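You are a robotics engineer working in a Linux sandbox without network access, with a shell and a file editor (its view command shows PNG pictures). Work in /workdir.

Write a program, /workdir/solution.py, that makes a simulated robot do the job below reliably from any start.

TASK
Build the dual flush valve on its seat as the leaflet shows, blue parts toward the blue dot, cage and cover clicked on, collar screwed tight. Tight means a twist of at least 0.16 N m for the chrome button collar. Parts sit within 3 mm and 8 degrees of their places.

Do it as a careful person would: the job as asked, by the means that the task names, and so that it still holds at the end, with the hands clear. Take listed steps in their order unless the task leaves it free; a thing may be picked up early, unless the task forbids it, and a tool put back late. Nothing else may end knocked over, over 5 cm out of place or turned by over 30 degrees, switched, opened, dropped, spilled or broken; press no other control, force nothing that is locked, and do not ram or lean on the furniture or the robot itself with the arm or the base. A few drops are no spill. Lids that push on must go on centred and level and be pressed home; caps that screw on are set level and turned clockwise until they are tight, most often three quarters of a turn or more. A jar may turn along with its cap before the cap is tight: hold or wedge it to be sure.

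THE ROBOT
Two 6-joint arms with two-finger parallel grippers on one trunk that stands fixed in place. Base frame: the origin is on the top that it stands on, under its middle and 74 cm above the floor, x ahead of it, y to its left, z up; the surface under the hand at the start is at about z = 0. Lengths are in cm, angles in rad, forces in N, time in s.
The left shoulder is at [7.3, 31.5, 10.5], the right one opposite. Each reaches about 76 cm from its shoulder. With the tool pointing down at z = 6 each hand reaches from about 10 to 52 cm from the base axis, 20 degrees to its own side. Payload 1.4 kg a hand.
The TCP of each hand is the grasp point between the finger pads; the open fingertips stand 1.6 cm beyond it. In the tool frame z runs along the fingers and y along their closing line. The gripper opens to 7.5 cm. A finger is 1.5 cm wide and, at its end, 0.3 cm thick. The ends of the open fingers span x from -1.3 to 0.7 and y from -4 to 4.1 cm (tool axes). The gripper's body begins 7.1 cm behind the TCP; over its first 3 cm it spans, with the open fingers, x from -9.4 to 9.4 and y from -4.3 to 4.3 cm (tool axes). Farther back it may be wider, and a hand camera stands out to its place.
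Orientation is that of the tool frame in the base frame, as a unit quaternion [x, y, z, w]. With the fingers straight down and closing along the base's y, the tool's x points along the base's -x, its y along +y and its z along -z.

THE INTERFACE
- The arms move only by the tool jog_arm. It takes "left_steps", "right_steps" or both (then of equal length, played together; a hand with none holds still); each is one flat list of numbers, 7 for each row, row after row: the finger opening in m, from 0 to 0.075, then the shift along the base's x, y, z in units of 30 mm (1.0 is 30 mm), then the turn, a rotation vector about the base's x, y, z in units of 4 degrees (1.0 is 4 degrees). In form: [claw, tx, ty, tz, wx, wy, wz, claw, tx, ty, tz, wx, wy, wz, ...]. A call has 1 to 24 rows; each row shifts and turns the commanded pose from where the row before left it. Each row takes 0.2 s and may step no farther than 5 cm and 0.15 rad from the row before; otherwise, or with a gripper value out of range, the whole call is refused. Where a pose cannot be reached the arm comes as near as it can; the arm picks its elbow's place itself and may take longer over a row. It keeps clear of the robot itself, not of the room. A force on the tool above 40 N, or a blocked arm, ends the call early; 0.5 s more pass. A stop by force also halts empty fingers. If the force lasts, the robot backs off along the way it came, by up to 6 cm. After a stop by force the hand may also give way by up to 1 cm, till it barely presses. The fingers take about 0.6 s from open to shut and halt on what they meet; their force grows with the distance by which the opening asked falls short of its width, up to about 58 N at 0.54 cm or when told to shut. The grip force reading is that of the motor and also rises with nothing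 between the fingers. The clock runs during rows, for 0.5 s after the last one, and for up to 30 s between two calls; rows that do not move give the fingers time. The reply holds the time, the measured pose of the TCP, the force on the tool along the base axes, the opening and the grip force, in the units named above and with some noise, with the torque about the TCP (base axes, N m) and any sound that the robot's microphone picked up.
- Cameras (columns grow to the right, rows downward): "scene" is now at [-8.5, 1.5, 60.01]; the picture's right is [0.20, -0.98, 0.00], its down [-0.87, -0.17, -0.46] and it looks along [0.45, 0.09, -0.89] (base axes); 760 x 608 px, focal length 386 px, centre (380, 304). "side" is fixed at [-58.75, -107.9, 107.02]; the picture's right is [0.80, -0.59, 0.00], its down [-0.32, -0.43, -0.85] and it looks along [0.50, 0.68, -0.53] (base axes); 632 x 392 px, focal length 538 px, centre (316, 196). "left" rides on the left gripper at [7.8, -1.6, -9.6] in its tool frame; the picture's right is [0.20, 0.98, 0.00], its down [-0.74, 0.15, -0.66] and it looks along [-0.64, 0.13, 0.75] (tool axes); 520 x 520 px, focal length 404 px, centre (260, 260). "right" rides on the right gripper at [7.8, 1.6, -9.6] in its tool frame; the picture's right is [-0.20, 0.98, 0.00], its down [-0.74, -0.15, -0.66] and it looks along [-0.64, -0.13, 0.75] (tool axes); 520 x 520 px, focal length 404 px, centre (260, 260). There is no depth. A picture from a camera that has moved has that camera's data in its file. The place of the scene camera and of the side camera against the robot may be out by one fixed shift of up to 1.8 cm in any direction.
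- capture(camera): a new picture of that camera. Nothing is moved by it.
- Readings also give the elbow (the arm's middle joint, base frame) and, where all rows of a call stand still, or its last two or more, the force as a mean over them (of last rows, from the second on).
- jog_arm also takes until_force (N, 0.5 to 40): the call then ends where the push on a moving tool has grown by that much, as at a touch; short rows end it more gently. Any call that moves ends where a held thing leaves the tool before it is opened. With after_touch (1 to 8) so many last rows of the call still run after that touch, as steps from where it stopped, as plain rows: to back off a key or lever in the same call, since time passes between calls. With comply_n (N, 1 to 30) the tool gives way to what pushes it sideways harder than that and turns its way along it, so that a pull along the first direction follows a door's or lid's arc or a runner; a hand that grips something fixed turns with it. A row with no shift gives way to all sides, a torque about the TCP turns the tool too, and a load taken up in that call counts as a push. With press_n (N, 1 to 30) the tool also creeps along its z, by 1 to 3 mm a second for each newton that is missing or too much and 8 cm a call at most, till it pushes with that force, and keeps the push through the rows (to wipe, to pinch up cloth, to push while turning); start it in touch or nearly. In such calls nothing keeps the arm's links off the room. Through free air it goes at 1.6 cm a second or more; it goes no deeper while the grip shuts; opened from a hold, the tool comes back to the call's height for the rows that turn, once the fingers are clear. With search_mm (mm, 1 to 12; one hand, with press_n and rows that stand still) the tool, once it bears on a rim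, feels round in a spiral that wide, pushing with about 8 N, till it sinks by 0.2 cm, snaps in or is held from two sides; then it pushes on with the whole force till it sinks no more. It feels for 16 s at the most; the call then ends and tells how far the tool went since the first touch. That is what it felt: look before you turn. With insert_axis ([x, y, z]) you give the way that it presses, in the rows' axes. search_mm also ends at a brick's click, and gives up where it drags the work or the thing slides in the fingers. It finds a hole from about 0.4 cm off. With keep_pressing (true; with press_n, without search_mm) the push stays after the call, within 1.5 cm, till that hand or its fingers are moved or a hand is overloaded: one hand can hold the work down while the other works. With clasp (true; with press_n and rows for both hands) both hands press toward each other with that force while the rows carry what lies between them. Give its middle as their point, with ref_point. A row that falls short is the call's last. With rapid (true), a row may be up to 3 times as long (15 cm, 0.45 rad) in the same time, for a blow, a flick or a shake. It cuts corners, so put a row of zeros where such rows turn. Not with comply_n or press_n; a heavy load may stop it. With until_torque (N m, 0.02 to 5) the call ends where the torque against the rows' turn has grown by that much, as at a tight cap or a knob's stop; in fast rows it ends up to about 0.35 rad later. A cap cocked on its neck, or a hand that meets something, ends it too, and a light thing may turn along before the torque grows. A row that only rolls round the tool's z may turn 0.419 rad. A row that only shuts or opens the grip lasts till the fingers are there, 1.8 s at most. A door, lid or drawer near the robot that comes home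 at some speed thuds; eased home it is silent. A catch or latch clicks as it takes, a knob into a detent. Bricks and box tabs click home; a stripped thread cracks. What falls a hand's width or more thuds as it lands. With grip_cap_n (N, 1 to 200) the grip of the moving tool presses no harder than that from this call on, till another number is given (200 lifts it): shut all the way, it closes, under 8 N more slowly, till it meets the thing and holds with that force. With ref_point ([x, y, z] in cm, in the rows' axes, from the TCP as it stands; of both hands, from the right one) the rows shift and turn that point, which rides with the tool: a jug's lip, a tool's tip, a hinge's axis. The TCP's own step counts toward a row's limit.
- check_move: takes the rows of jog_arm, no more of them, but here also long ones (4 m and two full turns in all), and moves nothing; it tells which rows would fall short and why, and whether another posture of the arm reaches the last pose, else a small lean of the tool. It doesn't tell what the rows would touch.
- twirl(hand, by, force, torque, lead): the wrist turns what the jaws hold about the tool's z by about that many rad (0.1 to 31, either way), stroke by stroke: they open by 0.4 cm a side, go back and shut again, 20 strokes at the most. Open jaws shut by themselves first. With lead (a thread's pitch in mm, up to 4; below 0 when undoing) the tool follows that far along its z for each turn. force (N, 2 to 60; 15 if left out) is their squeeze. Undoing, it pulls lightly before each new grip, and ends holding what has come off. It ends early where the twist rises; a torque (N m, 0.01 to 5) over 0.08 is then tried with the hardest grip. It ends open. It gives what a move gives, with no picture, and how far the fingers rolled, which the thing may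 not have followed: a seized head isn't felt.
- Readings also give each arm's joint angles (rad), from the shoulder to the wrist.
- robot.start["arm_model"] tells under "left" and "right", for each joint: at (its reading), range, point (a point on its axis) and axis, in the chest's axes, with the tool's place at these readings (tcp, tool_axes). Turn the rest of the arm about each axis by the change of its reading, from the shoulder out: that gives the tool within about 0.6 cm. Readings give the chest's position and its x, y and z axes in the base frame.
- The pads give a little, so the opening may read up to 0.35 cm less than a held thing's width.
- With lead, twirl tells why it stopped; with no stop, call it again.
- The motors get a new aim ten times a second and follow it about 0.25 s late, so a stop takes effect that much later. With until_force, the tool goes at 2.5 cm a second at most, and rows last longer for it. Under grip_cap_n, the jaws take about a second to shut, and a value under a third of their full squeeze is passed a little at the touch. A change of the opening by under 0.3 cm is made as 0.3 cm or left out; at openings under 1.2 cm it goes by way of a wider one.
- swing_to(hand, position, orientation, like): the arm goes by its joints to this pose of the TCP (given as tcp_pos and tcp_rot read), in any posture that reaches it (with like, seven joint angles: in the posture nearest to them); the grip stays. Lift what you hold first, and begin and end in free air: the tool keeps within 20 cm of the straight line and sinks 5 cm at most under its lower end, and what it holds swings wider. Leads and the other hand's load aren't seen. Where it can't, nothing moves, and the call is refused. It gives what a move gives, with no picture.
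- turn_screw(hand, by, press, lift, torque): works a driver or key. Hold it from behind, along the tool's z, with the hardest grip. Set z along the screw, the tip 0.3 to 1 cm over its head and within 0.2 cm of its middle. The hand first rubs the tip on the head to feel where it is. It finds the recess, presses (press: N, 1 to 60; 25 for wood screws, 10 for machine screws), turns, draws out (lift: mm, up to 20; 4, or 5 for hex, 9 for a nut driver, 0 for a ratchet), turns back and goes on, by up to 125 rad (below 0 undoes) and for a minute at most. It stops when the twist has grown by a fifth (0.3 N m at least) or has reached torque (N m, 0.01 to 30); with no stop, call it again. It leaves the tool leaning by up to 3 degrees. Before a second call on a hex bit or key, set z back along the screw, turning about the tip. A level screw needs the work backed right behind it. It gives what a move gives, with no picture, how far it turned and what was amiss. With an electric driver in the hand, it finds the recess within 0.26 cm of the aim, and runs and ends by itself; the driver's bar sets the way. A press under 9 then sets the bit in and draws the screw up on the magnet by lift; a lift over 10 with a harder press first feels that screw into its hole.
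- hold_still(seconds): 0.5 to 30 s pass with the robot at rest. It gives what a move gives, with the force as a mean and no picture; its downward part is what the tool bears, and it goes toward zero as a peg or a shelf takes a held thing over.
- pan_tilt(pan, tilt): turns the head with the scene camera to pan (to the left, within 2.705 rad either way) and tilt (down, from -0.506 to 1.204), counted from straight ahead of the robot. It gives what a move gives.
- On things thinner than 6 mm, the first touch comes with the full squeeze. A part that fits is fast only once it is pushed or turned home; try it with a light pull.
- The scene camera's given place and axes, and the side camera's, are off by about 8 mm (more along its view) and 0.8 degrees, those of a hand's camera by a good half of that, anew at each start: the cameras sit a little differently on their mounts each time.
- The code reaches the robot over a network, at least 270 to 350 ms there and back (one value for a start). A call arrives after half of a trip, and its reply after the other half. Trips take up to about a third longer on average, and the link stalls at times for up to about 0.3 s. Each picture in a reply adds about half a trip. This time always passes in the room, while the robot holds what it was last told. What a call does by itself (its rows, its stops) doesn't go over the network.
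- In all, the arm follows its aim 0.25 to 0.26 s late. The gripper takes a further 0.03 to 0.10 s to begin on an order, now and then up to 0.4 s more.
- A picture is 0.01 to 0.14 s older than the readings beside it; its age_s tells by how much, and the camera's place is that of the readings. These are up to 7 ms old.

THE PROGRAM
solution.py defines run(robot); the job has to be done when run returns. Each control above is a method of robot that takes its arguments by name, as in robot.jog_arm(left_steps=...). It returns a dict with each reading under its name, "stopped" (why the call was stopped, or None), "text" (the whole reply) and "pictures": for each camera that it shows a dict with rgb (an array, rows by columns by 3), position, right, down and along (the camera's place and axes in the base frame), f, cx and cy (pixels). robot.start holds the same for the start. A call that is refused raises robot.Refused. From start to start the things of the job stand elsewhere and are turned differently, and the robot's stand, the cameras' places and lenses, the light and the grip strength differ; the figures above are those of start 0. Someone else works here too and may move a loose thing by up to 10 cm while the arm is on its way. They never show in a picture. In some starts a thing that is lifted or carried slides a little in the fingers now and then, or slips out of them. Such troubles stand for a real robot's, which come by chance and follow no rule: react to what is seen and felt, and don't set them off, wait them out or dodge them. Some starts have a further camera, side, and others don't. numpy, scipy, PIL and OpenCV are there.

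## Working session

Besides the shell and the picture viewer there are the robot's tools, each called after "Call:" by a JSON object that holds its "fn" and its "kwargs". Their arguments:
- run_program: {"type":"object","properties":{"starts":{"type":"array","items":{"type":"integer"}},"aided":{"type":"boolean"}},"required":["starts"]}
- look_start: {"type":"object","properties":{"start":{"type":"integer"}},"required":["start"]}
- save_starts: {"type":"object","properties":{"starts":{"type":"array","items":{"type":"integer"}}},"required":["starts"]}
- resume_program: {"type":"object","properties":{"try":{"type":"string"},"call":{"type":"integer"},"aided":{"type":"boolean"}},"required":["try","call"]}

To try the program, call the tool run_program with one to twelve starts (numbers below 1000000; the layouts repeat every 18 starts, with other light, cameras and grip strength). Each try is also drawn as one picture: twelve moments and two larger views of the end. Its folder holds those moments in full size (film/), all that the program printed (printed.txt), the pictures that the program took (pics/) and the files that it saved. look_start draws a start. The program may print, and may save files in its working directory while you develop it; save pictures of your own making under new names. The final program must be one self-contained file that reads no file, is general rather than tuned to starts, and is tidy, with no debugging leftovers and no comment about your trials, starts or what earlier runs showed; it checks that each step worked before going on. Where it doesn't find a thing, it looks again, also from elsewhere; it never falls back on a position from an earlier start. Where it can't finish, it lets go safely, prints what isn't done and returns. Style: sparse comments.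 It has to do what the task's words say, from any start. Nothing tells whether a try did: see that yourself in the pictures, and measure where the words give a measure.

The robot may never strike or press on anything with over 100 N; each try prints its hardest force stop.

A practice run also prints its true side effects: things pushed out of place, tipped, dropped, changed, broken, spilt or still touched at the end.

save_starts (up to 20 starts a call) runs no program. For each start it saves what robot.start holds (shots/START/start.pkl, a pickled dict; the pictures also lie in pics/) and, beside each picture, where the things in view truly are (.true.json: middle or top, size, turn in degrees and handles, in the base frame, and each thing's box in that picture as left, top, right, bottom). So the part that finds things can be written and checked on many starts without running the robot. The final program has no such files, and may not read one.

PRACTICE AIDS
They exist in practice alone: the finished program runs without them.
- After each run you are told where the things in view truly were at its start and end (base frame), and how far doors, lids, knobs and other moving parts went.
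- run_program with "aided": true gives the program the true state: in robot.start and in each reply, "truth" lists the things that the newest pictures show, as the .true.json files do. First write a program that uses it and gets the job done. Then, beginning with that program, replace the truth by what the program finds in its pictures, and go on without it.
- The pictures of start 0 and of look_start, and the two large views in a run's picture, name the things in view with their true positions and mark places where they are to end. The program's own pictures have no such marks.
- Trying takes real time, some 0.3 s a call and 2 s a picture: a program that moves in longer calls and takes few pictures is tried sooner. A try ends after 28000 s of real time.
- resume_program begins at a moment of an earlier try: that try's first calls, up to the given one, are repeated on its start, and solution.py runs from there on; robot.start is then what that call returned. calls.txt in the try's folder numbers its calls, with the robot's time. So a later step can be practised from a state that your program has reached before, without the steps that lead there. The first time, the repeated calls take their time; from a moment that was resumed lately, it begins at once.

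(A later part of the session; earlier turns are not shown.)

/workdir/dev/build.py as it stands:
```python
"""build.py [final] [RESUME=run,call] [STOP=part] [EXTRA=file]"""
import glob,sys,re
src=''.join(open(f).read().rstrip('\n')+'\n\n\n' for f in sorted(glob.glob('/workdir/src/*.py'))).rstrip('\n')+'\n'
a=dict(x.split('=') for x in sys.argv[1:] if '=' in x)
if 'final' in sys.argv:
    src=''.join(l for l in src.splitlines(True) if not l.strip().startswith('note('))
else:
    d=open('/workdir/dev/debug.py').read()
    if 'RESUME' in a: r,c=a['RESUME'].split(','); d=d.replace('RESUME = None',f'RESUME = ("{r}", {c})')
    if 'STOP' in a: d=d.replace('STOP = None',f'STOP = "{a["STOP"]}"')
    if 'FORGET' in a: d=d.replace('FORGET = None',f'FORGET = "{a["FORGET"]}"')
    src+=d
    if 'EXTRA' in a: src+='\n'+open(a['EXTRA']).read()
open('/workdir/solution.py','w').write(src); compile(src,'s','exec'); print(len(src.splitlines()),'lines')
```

```bash
cd /workdir; cat src/f_find.py
```

```text
# ---------------------------------------------------------------- finding things

RIVAL = {BLUE: GREEN, GREEN: BLUE}


def likeness(c, material, level=0.0):
    """How well tints c go with a face of this material; level runs from -1 (upright) to 1 (facing up)."""
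    want = TINT[material]
    d = np.linalg.norm(c[..., :2] - want[:2], axis=-1) / (0.07 + 0.36 * norm(want[:2]))
    light = c[..., 2] - want[2] - 0.28 * level
    if material == TABLE:
        light = np.maximum(light, 0) * 1.1
    elif material == WOOD:
        d, light = d * 1.6, light * 1.3
    elif material == CHROME:
        d, light = (d * 0.7, np.minimum(light, 0) * 1.5) if level > 0 else (d * 0.5, np.maximum(light + 0.1, 0) * 1.2)
    return 1 / (1 + (d * d + (light / 0.42) ** 2) ** 2)


def table_mask(view, bodies):
    """The pixels that show the table and neither the robot nor one of the bodies."""
    c = tint(cv2.resize(view.smooth, None, fx=0.25, fy=0.25, interpolation=cv2.INTER_AREA)) - view.bias
    px = np.stack(np.meshgrid(np.arange(c.shape[1]), np.arange(c.shape[0])), -1) * 4 + 1.5
    ground = view.ground(px)
    near = (np.abs(ground[..., :2] - (30, 0)) < (50, 110)).all(-1)
    brown = cv2.erode(((likeness(c, TABLE) > 0.8) & near).astype(np.uint8), np.ones((3, 3)))
    _, labels, stats, _ = cv2.connectedComponentsWithStats(brown)
    large = np.isin(labels, 1 + np.flatnonzero(stats[1:, 4] > 150))
    mask = np.zeros(c.shape[:2], np.uint8) if view.arm is None else near.astype(np.uint8)
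    if large.any():
        cv2.fillConvexPoly(mask, cv2.convexHull(np.argwhere(large)[:, ::-1].astype(np.int32)), 1)
    taken = cast(view.scenery(bodies), view.T[:3, 3], view.rays(px.reshape(-1, 2)))[3] >= 0
    taken = (taken | view.hidden(ground.reshape(-1, 3))).reshape(mask.shape) | (px[..., 1] > view.size[1])
    mask[cv2.dilate(taken.astype(np.uint8), cv2.getStructuringElement(cv2.MORPH_CROSS, (3, 3))) > 0] = 0
    return cv2.resize(mask, view.rgb.shape[1::-1], interpolation=cv2.INTER_NEAREST) > 0


def blobs(view, mask, thing):
    """Middles and sizes (in pixels) of patches in the thing's colour that are large enough to be it."""
    c = tint(view.smooth) - view.bias
    colour = WHITE if thing.colour == CHROME else thing.colour
    like = np.maximum(likeness(c, colour, 1), likeness(c, colour, -0.5))
    patch = like > (np.maximum(0.6, likeness(c, TABLE) + 0.2) if colour == WOOD else 0.5)
    count, _, stats, middles = cv2.connectedComponentsWithStats(
        cv2.morphologyEx((patch & mask).astype(np.uint8), cv2.MORPH_CLOSE, np.ones((3, 3))))
    found = []
    for (x, y, w, h, area), middle in zip(stats[1:], middles[1:]):
        scale = view.f / norm(view.ground(middle, 1.0) - view.T[:3, 3])
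        least = 0.012 if thing.colour == CHROME else 0.06
        if area > max(5, least * (thing.shape.radius * scale) ** 2) and max(w, h) < 24 * scale:
            found.append((area / scale ** 2, np.array([x + w / 2, y + h / 2]), max(w, h) / 2))
    return [b[1:] for b in sorted(found, key=lambda b: -b[0])[:14]]


def colour_matches(view, mask, thing, rest, middle, size):
    """Poses of the thing, resting near a patch, with how well the picture's colours bear each out."""
    height = move(rest, thing.shape.middle)[2]
    spot = view.ground(middle, height)
    scale = view.f / ((spot - view.T[:3, 3]) @ view.T[:3, 2])
    radius = thing.shape.radius * scale
    step = max(1.0, radius / 18)
    n = int(1.2 * radius / step) + 4
    m = n + int((abs(size - 0.8 * radius) + 0.3 * radius) / step) + 2
    small, wide = (middle + step * np.stack(np.meshgrid(g, g), -1) for g in (np.arange(-n, n + 1), np.arange(-m, m + 1)))
    c = tint(view.sample(wide)) - view.bias
    clear = cv2.remap(mask.astype(np.uint8), wide.astype(np.float32), None, cv2.INTER_NEAREST) > 0
    maps, found = {}, []

    def mean_likeness(where, material, level):
        if (material, level) not in maps:
            maps[material, level] = np.where(clear, likeness(c, material, level), 0.4).astype(np.float32)
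        return cv2.matchTemplate(maps[material, level], where.astype(np.float32), cv2.TM_CCORR) / where.sum()

    upright = abs(rest[2, 2]) > 0.99
    count = (1 if thing.turns == 0 else 24 // thing.turns) if upright else 24
    rays = view.rays(small.reshape(-1, 2))
    for yaw in np.arange(count) * 15 * DEG:
        T = pose(rz(yaw), spot * [1, 1, 0]) @ rest
        _, material, normal, owner = (a.reshape(small.shape[:2] + a.shape[1:]) for a in cast([Body(thing.shape, T)], view.T[:3, 3], rays))
        inside = (owner >= 0).astype(np.uint8)
        around = cv2.dilate(inside, np.ones((7, 7))) > cv2.dilate(inside, np.ones((3, 3)))
        faces = [(around, TABLE, 0)] + [((inside > 0) & (material == k) & ((normal[..., 2] > 0.45) == (level > 0)), k, level)
                                        for k in np.unique(material[inside > 0]) for level in (-1, 1)]
        faces = [(np.sqrt(face[0].sum()) * (2.5 if face[1] in (BLUE, GREEN) else 1), mean_likeness(*face))
                 for face in faces if face[0].sum() > 3]
        score = np.exp(sum(w * np.log(0.1 + 0.9 * np.maximum(s, 0)) for w, s in faces) / sum(w for w, _ in faces))
        row, column = np.unravel_index(score.argmax(), score.shape)
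        found.append((score[row, column], pose(rz(yaw), view.ground(wide[row + n, column + n], height) * [1, 1, 0]) @ rest))
    return found


def on_table(thing, rest, view):
    """The belief that the thing rests on the table, which a hand's camera may see a little too high or aslant."""
    give = 0.01 if view.arm is None else 0.4
    roll = 8 if abs(rest[1, 2]) > 0.9 else 2 * give
    return Tie(thing, spread((2, 2, give), (2 * give, roll, 15)), handle=inv(rest) @ shift(*move(rest, thing.shape.middle)))


def find(view, thing, bodies, near=None):
    """Poses on the table where the picture may show the thing, each after its score, the best first."""
    mask = table_mask(view, bodies)
    matches, found = [], []
    for middle, size in blobs(view, mask, thing):
        if near is None or norm((view.ground(middle, 1.0) - near)[:2]) < 16:
            for rest, odds in zip(thing.rests, thing.odds):
                best = sorted(colour_matches(view, mask, thing, rest, middle, size), key=lambda m: -m[0])[:2]
                matches += [(score * odds, T, rest, odds) for score, T in best]
    for reach in (0, 2.2) if view.arm else (0,):
        for score, T, rest, odds in sorted(matches, key=lambda m: -m[0])[:7]:
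            body = Body(thing.shape, T)
            tie, scale = on_table(body, rest, view), view.f / norm(body.middle() - view.T[:3, 3])
            if reach:
                shift_body(view, body, bodies + [body], float(np.clip(reach * scale, 5, 45)))
            px = max(3.0, 0.45 * scale)
            edges, _ = fit([(view, body)], bodies + [body], [body], [tie], (px, px / 2 + 1.5, 2))
            colour, in_sight = colour_support(view, body, bodies)
            score = max(score, np.sqrt(score * 0.9 * odds * colour))
            found.append((score * np.sqrt(edges[0].support()[0] * min(in_sight / 0.6, 1)), body.T))
        if any(score > 0.4 for score, _ in found):
            break
    return sorted(found, key=lambda m: -m[0])


def colour_support(view, body, bodies):
    """How well the picture's colours go with the body, and the share of it that is in sight; 0 if blue and green are swapped."""
    corners = view.project(move(body.T, body.shape.points))
    px = np.stack(np.meshgrid(*np.linspace(corners.min(0), corners.max(0), 36).T), -1).reshape(-1, 2)
    eye, rays = view.T[:3, 3], view.rays(px)
    dist, material, normal, owner = cast([body], eye, rays)
    seen = (owner == 0) & view.inside(px) & ~view.hidden(eye + rays * dist[:, None])
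    seen &= cast(view.scenery([b for b in bodies if b is not body]), eye, rays)[0] > dist - 0.05
    if seen.sum() < 5:
        return 0.0, 0.0
    c = tint(view.sample(px)) - view.bias
    scores, weights = [], []
    for k in np.unique(material[seen]):
        face = c[seen & (material == k)]
        own, swapped = (np.max([likeness(face, m, level) for level in (-2, -1, 0, 1)], 0).mean() for m in (k, RIVAL.get(k, k)))
        if len(face) > 8 and swapped > own + 0.4:
            return 0.0, 0.0
        scores.append(own)
        weights.append(np.sqrt(len(face)) * (2.5 if k in (BLUE, GREEN) else 1))
    return float(np.exp(np.average(np.log(0.1 + 0.9 * np.array(scores)), weights=weights))), seen.sum() / (owner == 0).sum()


def track(views, shape, T, bodies, give, reach, handle=None):
    """The pose near T, within about give, that fits the pictures best, after its score."""
    body = Body(shape, T)
    bodies = bodies + [body]
    tie = Tie(body, give, handle=handle)
    shift_body(views[0], body, bodies, reach)
    edges, _ = fit([(view, body) for view in views], bodies, [body], [tie], (min(reach, 9), 5, 2.5))
    return score_of(edges, bodies), body.T


def support_of(edges):
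    shares, amounts = np.array([e.support() for e in edges]).T
    return float(shares @ amounts / (amounts.sum() + 1e-6))


def score_of(edges, bodies):
    """How well the pictures' edges and colours bear out a fitted body."""
    shares, amounts = np.array([e.support() for e in edges]).T
    colours = np.array([colour_support(e.view, e.body, bodies)[0] for e in edges])
    return float(0.9 * (colours * np.sqrt(shares)) @ amounts / (amounts.sum() + 1e-6))


def tilts(step):
    """Turns that point the z axis in all directions, about step apart."""
    leans = np.linspace(0, PI, int(PI / step) + 1)
    return np.array([rz(heading) @ ry(lean) @ rz(-heading) for lean in leans
                     for heading in np.linspace(0, 2 * PI, int(2 * PI * np.sin(lean) / step) + 1, endpoint=False)])


@lru_cache(maxsize=None)
def skin(shape):
    """Points spread over the outside of a shape, from its middle, with their normals and materials."""
    random, found = np.random.default_rng(0), []
    for eye in 40 * tilts(40 * DEG)[:, :, 2]:
        rays = unit(random.uniform(-shape.radius, shape.radius, (400, 3)) - eye)
        dist, material, normal, owner = cast([Body(shape, shift(*-shape.middle))], eye, rays)
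        found.append(np.c_[eye + rays * dist[:, None], normal, material][owner == 0])
    found = random.permutation(np.vstack(found))[:240]
    return found[:, :3], found[:, 3:6], found[:, 6].astype(int)


class Oddness:
    """For each material, how much better it would explain the colours of a picture than the known bodies do."""

    def __init__(self, view, bodies):
        px = np.stack(np.meshgrid(*(np.arange(1, n, 2) for n in view.size)), -1)
        eye, rays = view.T[:3, 3], view.rays(px.reshape(-1, 2))
        dist, material, _, _ = cast(view.scenery(bodies), eye, rays)
        dist[view.hidden(eye + rays * np.minimum(dist, 45)[:, None])] = 0
        c, material = tint(view.sample(px)) - view.bias, material.reshape(px.shape[:2])
        like = np.log(0.15 + np.array([np.max([likeness(c, m, level) for level in (-2, -1, 0, 1)], 0) for m in range(len(TINT))]))
        known = np.max([like[m] - 9 + 9 * cv2.dilate(np.uint8(material == m), np.ones((3, 3))) for m in np.unique(material)], 0)
        self.view, self.gains, self.depth = view, like - known, dist.reshape(material.shape)

    def at(self, P, materials):
        px = self.view.project(P)
        column, row = np.moveaxis(np.clip(px // 2, 0, np.array(self.depth.shape[::-1]) - 1).astype(int), -1, 0)
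        shown = self.view.inside(px) & (np.linalg.norm(P - self.view.T[:3, 3], axis=-1) < self.depth[row, column] + 0.4)
        return self.gains[materials, row, column] * shown


def stray_poses(views, thing, bodies, centre):
    """Poses around centre, at any height and any way up, in which the thing would explain odd colours."""
    maps, (points, normals, materials), radius = [Oddness(view, bodies) for view in views], skin(thing.shape), thing.shape.radius
    spots = centre + np.stack(np.meshgrid(*[np.arange(-13, 13.1, 0.8)] * 2, np.arange(0.3, 19, 0.8)), -1).reshape(-1, 3)
    cloud = points[:40] * np.linspace(0.1, 0.8, 40)[:, None]
    odd = sum(np.sqrt(np.maximum(m.at(spots[:, None] + cloud, materials[:40]), 0).mean(1)) for m in maps)
    spins = rz(np.arange(0, 2 * PI / thing.turns, 24 * DEG)) if thing.turns else np.eye(3)[None]
    turns = (tilts((29 if thing.turns else 15) * DEG)[:, None] @ spins).reshape(-1, 3, 3)
    around = np.stack(np.meshgrid(*[np.arange(-2, 3) * max(0.15 * radius, 0.35)] * 3), -1).reshape(-1, 3)
    poses = []
    for _ in range(3):
        spot, found = spots[odd.argmax()], []
        odd[np.linalg.norm(spots - spot, axis=1) < max(0.5 * radius, 1.6)] = 0
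        for R in turns:
            P, total = spot + points @ R.T, 0.0
            for m in maps:
                facing = normals @ R.T @ unit(m.view.T[:3, 3] - spot)
                k = facing > 0.15
                total = total + m.at(P[k] + around[:, None], materials[k]) @ facing[k]
            total[P[:, 2].min() + around[:, 2] < -0.6] = -np.inf
            found.append((total.max(), pose(R, spot + around[total.argmax()]) @ shift(*-thing.shape.middle)))
        poses += sorted(found, key=lambda m: -m[0])[:8]
    return [T for _, T in sorted(poses, key=lambda m: -m[0])[:14]]


def streak(view, rod, T):
    """A score for a rod at T that is too thin for the picture to show its colour unmixed."""
    around = np.stack(np.meshgrid(*[np.arange(-2, 2.1, 0.5)] * 2), -1).reshape(-1, 2)
    px = view.project(move(T, np.outer(np.linspace(2, 3.5, 4), UP)))[:, None] + around
    c = tint(view.sample(px))[..., :2] - view.bias[:2] - TINT[TABLE, :2]
    u, v = want = TINT[rod.colour, :2] - TINT[TABLE, :2]
    share = (c @ want - 0.5 * np.abs(c @ (v, -u))) / (want @ want)
    return min(3 * (share.max(1).mean() - 0.2), 0.56) * view.inside(px).all(), T


def find_leaflet(view, leaflet, bodies):
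    """The leaflet's pose, from where its pale face meets the table."""
    c = tint(view.smooth) - view.bias
    face = cv2.GaussianBlur(likeness(c, WHITE, 0.3) - likeness(c, TABLE), (0, 0), 1.5)
    x, y, yaw = (g.ravel() for g in np.meshgrid(np.arange(42, 76, 0.7), np.arange(-45, 46, 1.0), np.arange(-24, 25, 2) * DEG))
    T = pose(rz(yaw), np.c_[x, y, 0 * x])
    along = np.linspace(-20, 20, 11)
    probes = ([(-9.2, a, 0.8) for a in along] + [(-9.65 + 0.58 * z, 20.2 * s, z) for z in (2, 5) for s in (-1, 1)],
              [(-10.8, a, 0) for a in along] + [(-9.65 + 0.58 * z, 22.2 * s, z) for z in (2, 5) for s in (-1, 1)])
    inner, outer = (np.clip(view.project(move(T, P)), 0, view.size - 1).astype(int) for P in probes)
    score = (face[inner[..., 1], inner[..., 0]] - face[outer[..., 1], outer[..., 0]]).mean(1) / 2
    body = Body(leaflet.shape, T[score.argmax()])
    fit([(view, body)], bodies + [body], [body], [on_table(body, np.eye(4), view)], (5, 3))
    return score.max(), body.T


def outline_shift(view, body, bodies, reach):
    """The ray to the body's middle, and the ray to where the picture shows it, within reach pixels."""
    edges, px = Edges(view, body, bodies), view.project(body.middle())
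    return view.rays(px), view.rays(px + (edges.best_shift(reach, 1.5)[0] if len(edges.local) > 8 else 0))


def turn_view(view, body, bodies, reach):
    believed, seen = outline_shift(view, body, bodies, reach)
    view.T = pose(turn_onto(seen, believed) @ view.T[:3, :3], view.T[:3, 3])


def shift_body(view, body, bodies, reach):
    believed, seen = outline_shift(view, body, bodies, reach)
    body.T = pose(p=(seen - believed) * norm(body.middle() - view.T[:3, 3])) @ body.T


def mount_from_fingers(views, jaws, given):
    """Where a hand's camera sits in its tool frame, from its pictures of the fingers."""
    fingers = Body(jaws, np.eye(4))

    def fitted(view, start, rough):
        view = copy(view)
        view.T, view.screens, view.balls = start, [], view.balls[:0]
        if rough:
            believed, seen = outline_shift(view, fingers, [fingers], 55)
            view.T = pose(p=(believed - seen) * norm(start[:3, 3])) @ start
        tie = Tie(view, spread(0.8, 0.6), expected=given)
        edges, _ = fit([(view, fingers)], [fingers], [view], [tie], (20, 14, 9, 6, 4, 2.5)[3 - 3 * rough:], noise=2.0)
        return edges[0].support()[0], view.T

    depths = (0, 0.7, -0.7, 1.4, -1.4, 2.1, -2.1)
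    starts = [fitted(views[k % len(views)], given @ shift(z=depth), True)[1] for k, depth in enumerate(2 * depths)]
    fits = max(([fitted(view, start, False) for view in views] for start in distinct(starts)), key=lambda f: sum(s for s, _ in f))
    return nudge(given, np.median([gap(given, T) for _, T in fits], 0))


def distinct(poses):
    return [T for k, T in enumerate(poses) if all(norm(gap(T, before)[:3]) > 0.15 for before in poses[:k])]
```

```bash
cd /workdir; for r in 067_start98 067_start101; do grep " turn " runs/$r/log.txt | tail -12 | cut -c1-170; echo; done
```

```text
[480]   turn {'turned': 960} [-1.1 0.0 -2.0mm 0.3 0.4 1.1deg] F [-1.2 -2.   1.9] M [-0.12 -0.03  0.02] w 5.65
[481]   turn {'turned': 972} [-1.3 -0.6 -1.9mm -0.1 0.6 0.5deg] F [-0.5 -2.2  0.1] M [0.16 0.07 0.05] w 5.65
[487]   turn {'turned': 996} [-2.3 0.7 -2.4mm 0.1 0.8 1.0deg] F [2.2 0.7 3.1] M [0.08 0.05 0.06] w 5.63
[488]   turn {'turned': 1020} [-1.6 1.2 -2.5mm 0.3 0.5 1.0deg] F [2.3 1.7 5.1] M [-0.06  0.08  0.08] w 5.63
[489]   turn {'turned': 1044} [-1.3 0.9 -2.7mm -0.1 0.6 0.8deg] F [-0.8 -3.  -0.3] M [ 0.06 -0.04  0.04] w 5.63
[490]   turn {'turned': 1068} [-1.3 0.1 -2.4mm 0.0 0.3 0.6deg] F [-0.2 -2.1 -0.2] M [0.02 0.02 0.08] w 5.61
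[491]   turn {'turned': 1080} [-1.3 -0.9 -2.6mm -0.6 0.6 1.3deg] F [ 1.  -2.2  2.5] M [0.12 0.08 0.13] w 5.59
[497]   turn {'turned': 1104} [-1.8 3.5 -4.0mm 0.1 -0.1 2.3deg] F [2.6 2.  1.6] M [-0.05  0.05  0.32] w 5.67
[498]   turn {'turned': 1110} [-1.2 5.3 -4.3mm 0.2 -0.3 1.7deg] F [2.7 3.9 3.5] M [-0.04  0.07  0.26] w 5.63
[499]   turn {'turned': 1116} [0.1 7.4 -4.1mm 0.7 -0.4 2.5deg] F [3.8 2.8 2.2] M [-0.02  0.15  0.35] w 5.56
[500]   turn {'turned': 1122} [0.6 6.8 -4.5mm 0.8 -0.5 2.5deg] F [4.5 3.6 3.1] M [-0.02  0.07  0.35] w 5.56
[501]   turn {'turned': 1128} [1.5 6.8 -4.8mm 0.4 -0.8 3.6deg] F [3.4 3.1 1.3] M [-0.07 -0.01  0.45] w 5.61

[456]   turn {'turned': 942} [-2.3 -1.1 0.4mm 0.1 0.2 0.5deg] F [1.4 1.2 2.5] M [-0.22 -0.01  0.08] w 5.63
[457]   turn {'turned': 966} [-2.3 -0.5 0.2mm 0.1 0.3 0.8deg] F [-0.9  1.3  0.6] M [-0.25  0.01  0.09] w 5.63
[458]   turn {'turned': 990} [-1.6 0.6 0.1mm 0.4 0.6 0.8deg] F [-1.6  1.3  1.8] M [-0.17  0.04  0.06] w 5.63
[459]   turn {'turned': 1014} [-1.1 1.4 -0.2mm 0.9 0.5 0.4deg] F [-1.7  0.5  1.7] M [-0.07 -0.02  0.03] w 5.63
[460]   turn {'turned': 1038} [0.1 1.1 -0.2mm 0.8 0.5 0.3deg] F [-1.9  0.6  0.8] M [ 0.02 -0.13  0.03] w 5.63
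[461]   turn {'turned': 1044} [-0.1 1.1 -0.2mm 0.9 0.4 0.1deg] F [-0.7  0.4  0.3] M [-0.06  0.    0.09] w 5.63
[467]   turn {'turned': 1068} [-1.4 -2.4 0.5mm -0.1 -0.3 0.4deg] F [ 2.9 -0.8  3.7] M [0.09 0.1  0.06] w 5.68
[468]   turn {'turned': 1092} [-2.5 -2.1 -0.2mm -0.1 -0.2 1.2deg] F [ 2.2 -1.   3.6] M [0.12 0.14 0.22] w 5.67
[469]   turn {'turned': 1098} [-2.6 -2.1 -0.2mm -0.1 0.2 1.6deg] F [ 0.4 -0.4  4. ] M [-0.14 -0.07  0.3 ] w 5.64
[470]   turn {'turned': 1104} [-2.6 -1.8 -0.2mm -0.1 0.1 1.7deg] F [ 1.6 -0.5  4.1] M [-0.06  0.03  0.32] w 5.64
[471]   turn {'turned': 1110} [-3.4 -2.4 -0.4mm -0.1 0.3 2.1deg] F [ 0.5 -0.7  3.4] M [ 0.01 -0.03  0.36] w 5.62
[472]   turn {'turned': 1116} [-5.7 -2.6 -0.4mm -0.4 0.5 2.5deg] F [-0.6 -0.3  3. ] M [ 0.02 -0.08  0.43] w 5.6
```

```bash
cd /workdir && ls && python3 dev/build.py final && python3 dev/lint.py && wc -l src/*.py solution.py
```

```text
dev
pics
runs
shots
solution.py
src
src_046
src_047
src_050
src_052
src_052b
src_053
src_054
src_060
src_063
src_067
start0
v
2606 lines
unused def lean_of
unused def jacobian
unused var blobs count
unused var colour_support normal
unused var sight_held edges
unused var insert attempt
unused var put_away spins
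long lines Counter({120: 26, 125: 25, 130: 14, 135: 2, 145: 1})
['# log(R/G), log(G/B) and log brightness of each material in a picture balanced on the table', 'GUIDED = 1.2  # this far into its fit, a part finds its way by itself', "# The joints' friction, as half their dead band in rad, and their stiffness in N m / rad.", '# It has only rolled, which the jaws need not follow.', "# A lone button leans over its twin's place, so the twin comes in aslant and nudges it upright.", '# A finger now bears on the twin, and would twist it in opening.']
['print(f"While freeing the {arm.name} hand: {mishap}")', 'print(f"Trying again: {mishap}")', 'print("The valve is built" + (", but a catch may be open." if job.robot.clicks < job.catches() else "."))', 'print(f"Stopped: {trouble}. Not fitted: {\', \'.join(p.name for p in job.parts if not p.fitted) or \'nothing\'}.")', 'print(f"Stopped: {trouble}.")']
   115 src/a_geom.py
   158 src/b_shape.py
   234 src/c_parts.py
   243 src/d_fit.py
   118 src/e_kin.py
   295 src/f_find.py
   231 src/g_arm.py
   150 src/h_world.py
   354 src/i_look.py
   270 src/j_plan.py
   453 src/k_job.py
  2606 solution.py
  5227 total
```

```bash
cd /workdir && cat dev/build.py dev/sub.py dev/lint.py && cat dev/debug.py
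```

```text
"""build.py [final] [RESUME=run,call] [STOP=part] [EXTRA=file]"""
import glob,sys,re
src=''.join(open(f).read().rstrip('\n')+'\n\n\n' for f in sorted(glob.glob('/workdir/src/*.py'))).rstrip('\n')+'\n'
a=dict(x.split('=') for x in sys.argv[1:] if '=' in x)
if 'final' in sys.argv:
    src=''.join(l for l in src.splitlines(True) if not l.strip().startswith('note('))
else:
    d=open('/workdir/dev/debug.py').read()
    if 'RESUME' in a: r,c=a['RESUME'].split(','); d=d.replace('RESUME = None',f'RESUME = ("{r}", {c})')
    if 'STOP' in a: d=d.replace('STOP = None',f'STOP = "{a["STOP"]}"')
    if 'FORGET' in a: d=d.replace('FORGET = None',f'FORGET = "{a["FORGET"]}"')
    src+=d
    if 'EXTRA' in a: src+='\n'+open(a['EXTRA']).read()
open('/workdir/solution.py','w').write(src); compile(src,'s','exec'); print(len(src.splitlines()),'lines')
import glob
def _p(p): return glob.glob(f'/workdir/src/{p}_*.py')[0] if len(p)==1 else '/workdir/'+p
def sub(p,a,b):
    p=_p(p); s=open(p).read(); assert s.count(a)==1,(p,s.count(a),a); open(p,'w').write(s.replace(a,b))
def between(p,a,b,new):
    p=_p(p); s=open(p).read(); i=s.index(a); j=s.index(b,i) if b else len(s); open(p,'w').write(s[:i]+new+s[j:])
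import ast,sys,re,collections
src=open('/workdir/solution.py').read(); t=ast.parse(src)
loads=collections.Counter()
for n in ast.walk(t):
    if isinstance(n,ast.Name) and isinstance(n.ctx,ast.Load): loads[n.id]+=1
    if isinstance(n,ast.Attribute) and isinstance(n.ctx,ast.Load): loads[n.attr]+=1
    if isinstance(n,ast.Constant) and isinstance(n.value,str): loads[n.value]+=1
for n in ast.walk(t):
    if isinstance(n,(ast.FunctionDef,ast.ClassDef)) and not loads[n.name] and not n.name.startswith('__') and n.name!='run': print('unused def',n.name)
    if isinstance(n,ast.Attribute) and isinstance(n.ctx,ast.Store) and not loads[n.attr]: print('unused attr',n.attr,n.lineno)
    if isinstance(n,ast.alias) and not loads[(n.asname or n.name)]: print('unused import',n.name)
    if isinstance(n,ast.FunctionDef):
        st={x.id for x in ast.walk(n) if isinstance(x,ast.Name) and isinstance(x.ctx,ast.Store)}|{a.arg for a in n.args.args}
        ld={x.id for x in ast.walk(n) if isinstance(x,ast.Name) and isinstance(x.ctx,ast.Load)}
        for v in st-ld-{'_','self'}: print('unused var',n.name,v)
for n in t.body:
    if isinstance(n,ast.Assign):
        for x in ast.walk(n.targets[0]):
            if isinstance(x,ast.Name) and not loads[x.id]: print('unused const',x.id)
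L=src.split('\n'); print('long lines',collections.Counter(min(len(l)//5*5,150) for l in L if len(l)>120))
print([l.strip() for l in L if '#' in l and not l.startswith('# ---')])
print([l.strip() for l in L if re.search(r'\b(open|note|print|pickle|time)\(',l)])


# ================================================================ development only
import os, pickle, time, traceback
np.set_printoptions(precision=2, suppress=True, linewidth=200)
DEV = dict(n=0, calls=0, log=open("log.txt", "w"), t0=time.time(), job=None, truth={})
RESUME = None
STOP = None
FORGET = None


def say(*a):
    print(f"[{DEV['calls']}]", *a, file=DEV["log"], flush=True)


def six(d):
    return "[" + " ".join(f"{x * 10:.1f}" for x in d[:3]) + "mm " + " ".join(f"{x / DEG:.1f}" for x in d[3:]) + "deg]"


def overlay(view, edges):
    im = cv2.resize(view.rgb[:int(view.size[1]), :, ::-1], None, fx=1.5, fy=1.5, interpolation=cv2.INTER_CUBIC)
    for e in edges:
        if e.view is view and len(e.local):
            px = view.project(move(e.body.T, e.local))
            ok = (e.score * np.exp(-0.5 * e.misses() ** 2)).max(1) > 0.25 if hasattr(e, "score") else np.ones(len(px), bool)
            for p, o in zip(px, ok):
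                q = ((p + 0.5) * 1.5 - 0.5) * 16
                cv2.circle(im, (int(q[0]), int(q[1])), 14, (255, 0, 255) if o else (0, 255, 255), -1, cv2.LINE_AA, 4)
    return im


def save(tag, views, edges):
    name = f"o{DEV['calls']:04d}_{tag.replace(' ', '_')}.jpg"
    cv2.imwrite(name, np.hstack([overlay(v, edges) for v in views]), [cv2.IMWRITE_JPEG_QUALITY, 80])


def state_of(job):
    arms = [{k: v for k, v in vars(a).items() if k not in ("robot", "held")} | {"held": a.held and a.held.name} for a in job.arms]
    things = {t.name: {k: v for k, v in vars(t).items() if k in ("T", "doubt", "fitted", "not_at", "last_seen", "odds")} for t in job.things}
    return dict(arms=arms, things=things, head_error=job.head_error, clicks=job.robot.clicks)


def restore(job, s):
    names = {t.name: t for t in job.things}
    for t in job.things:
        vars(t).update(s["things"][t.name])
    for a, d in zip(job.arms, s["arms"]):
        vars(a).update(d)
        a.held = names.get(d["held"])
    job.head_error = s["head_error"]
    job.robot.clicks = s.get("clicks", sum(p.fitted and p.push > 0 for p in job.parts))
    for p in job.parts:
        if FORGET and FORGET in p.name: p.T = None
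        if p.fitted:
            p.T = p.spun_like(p.T, p.home())


def checkpoint(tag=""):
    if DEV["job"] is not None:
        DEV.setdefault("states", {})[DEV["calls"]] = pickle.dumps(state_of(DEV["job"]))


def note(tag, **k):
    part, arm = k.get("part"), k.get("arm")
    name = part.name if part else ""
    if tag == "calibrated":
        m = k["misfit"][:6 * len(k["sightings"])].reshape(-1, 6) * spread(0.08, 0.2)
        say(tag, len(k["sightings"]), "seat", k["x"][:3], (k["x"][3:].reshape(2, -1) * k["doubts"] * np.r_[[1e3] * 11, 10, 10, 10]).round().astype(int).tolist(), "rms", six(np.sqrt((m ** 2).mean(0))))
    elif tag == "begin":
        if part.fitted:
            return
        say("=====", name, f"{time.time() - DEV['t0']:.0f}s")
        checkpoint()
        if STOP and name == STOP:
            raise SystemExit
    elif tag == "plan":
        G = k["G"]
        say(tag, name, arm.name, "cost %.1f+%.1f" % k["cost"], "tilt %.0f" % (np.arctan2(-G[2, 0], -G[2, 2]) / DEG), "tcp z %.2f" % G[2, 3], "at", part.T[:3, 3],
            k.get("release", ""), [(T[:2, 3].round(), round(T[2, 2], 1)) for T in k.get("chain", [])])
    elif tag == "inspect":
        b = Body(part.shape, k["T"])
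        e = Edges(k["view"], b, k["bodies"] + [b])
        if len(e.local) > 3:
            e.search(2)
        say(tag, name, "score %.2f" % k["score"], "edges %.2f %.0f" % (e.support() if len(e.local) > 3 else (0, 0)), "moved", six(gap(k.get("was", part.T), part.spun_like(k["T"], part.T))), "z %.2f" % k["T"][2, 3])
        save("inspect " + name, [k["view"]], [e])
    elif tag in ("held", "placed"):
        sup = lambda f: " ".join("%.2f/%.0f" % e.support() for e in k["edges"] if f(e) and len(e.local) > 3)
        say(tag, name, "own", sup(lambda e: e.body is part), "base", sup(lambda e: e.body is part.base), *(("grip", six(k["moved"]), "local", six(k["local"])) if tag == "held" else ()))
        save(tag + " " + name, k["views"], k["edges"])
    elif tag == "stray":
        found = sorted(k["found"], key=lambda m: -m[0])
        if found:
            b = Body(part.shape, found[0][1])
            edges = [Edges(v, b, k["bodies"] + [b]) for v in k["views"]]
            for e in edges:
                if len(e.local) > 3:
                    e.search(2)
            save("stray " + name, k["views"], edges)
        say(tag, name, [("%.2f" % s, move(T, part.shape.middle).round(1).tolist(), round(lean_of(T) / DEG)) for s, T in found[:3]])
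    elif tag == "slips":
        if k["best"] > k["first"] * 1.03 or k["best"] < 0.3:
            say("SLIP", name, "%.2f -> %.2f" % (k["first"], k["best"]), six(k["moved"]))
    elif tag == "valve view":
        if len(k["scores"]) > 1:
            say("VIEW", k["scores"], six(k["moved"]))
    elif tag == "trouble":
        say("TROUBLE", k["what"] if isinstance(k["what"], Trouble) else "\n".join(l for l in traceback.format_exc().splitlines() if not l.strip().startswith(("~", "^")))[-900:])
    elif tag in ("hover", "result", "look"):
        say("  " + tag, name, six(k["off"]))
    elif arm is not None:
        say("  " + tag, {a: b for a, b in k.items() if a not in ("arm", "miss", "part")}, six(k["miss"]) if "miss" in k else "", "F", arm.force, "M", arm.torque, "w", arm.width)
    else:
        say(tag, k)


class Spy:
    def __init__(self, robot):
        self.inner, self.start, self.Refused = robot, robot.start, robot.Refused

    def __getattr__(self, name):
        def call(**k):
            reply = getattr(self.inner, name)(**k)
            DEV["calls"] += 1
            if name == "jog_arm":
                DEV.setdefault("jogs", []).append((DEV["calls"], k, {a: b for a, b in reply.items() if a != "pictures"}))
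            extra = [l for l in reply["text"].split("\n") if not l.startswith(("left_", "right_", "clock", "chest", "head pan", "left joints", "right joints"))]
            if name == "jog_arm" and (reply["stopped"] or any(w in reply["text"].lower() for w in ("reach", "heard"))):
                say("   REPLY", reply["stopped"], extra)
            for t in reply.get("truth") or []:
                DEV["truth"][t["name"]] = t
            return reply
        return call


real_run, real_init, real_survey = run, Job.__init__, Job.survey


def dev_init(self, robot):
    if RESUME:
        robot.start = pickle.load(open(f"/workdir/runs/{RESUME[0]}/start.pkl", "rb"))
    pickle.dump(robot.start, open("start.pkl", "wb"))
    real_init(self, robot)
    DEV["job"] = self


def dev_survey(self):
    if RESUME and DEV["calls"]:
        pass
    elif RESUME:
        DEV["calls"] = RESUME[1]
        states = pickle.load(open(f"/workdir/runs/{RESUME[0]}/states.pkl", "rb"))
        if RESUME[1] in states:
            restore(self, pickle.loads(states[RESUME[1]]))
        else:
            s, args = pickle.loads(pickle.load(open(f"/workdir/runs/{RESUME[0]}/looks.pkl", "rb"))[RESUME[1], "sight_placed"])
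            restore(self, s)
            names = {t.name: t for t in self.things} | {a.name: a for a in self.arms}
            self.verify([names[n] for n in args[0]], names[args[1]])
            if names[args[1]].beside():
                self.verify([names[n] for n in args[0]], names[args[1]].twin)
    else:
        real_survey(self)
        say("found", {t.name: None if t.T is None else t.middle()[:2].round(1).tolist() for t in self.things})
        DEV["found"] = 1
    return True


Job.__init__, Job.survey = dev_init, dev_survey


def hook(name):
    real = getattr(Job, name)

    def hooked(self, *a, **k):
        DEV.setdefault("looks", {})[DEV["calls"], name] = pickle.dumps((state_of(self), [[getattr(y, "name", None) for y in x] if isinstance(x, list) else None if isinstance(x, View) else getattr(x, "name", x) for x in a]))
        return real(self, *a, **k)
    setattr(Job, name, hooked)


for n in ("sight_held", "inspect", "sight_placed", "plan", "search", "sight_stray", "review"):
    hook(n)


def run(robot):
    try:
        real_run(Spy(robot))
    except SystemExit:
        checkpoint()
    except Exception:
        say("\n".join(l for l in traceback.format_exc().splitlines() if not l.strip().startswith(("~", "^")))[-900:])
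        print(traceback.format_exc().splitlines()[-1])
    finally:
        say("end", f"{time.time() - DEV['t0']:.0f}s")
        pickle.dump(DEV.get("states", {}), open("states.pkl", "wb"))
        pickle.dump(DEV.get("jogs", []), open("jogs.pkl", "wb"))
        pickle.dump(DEV.get("looks", {}), open("looks.pkl", "wb"))
```

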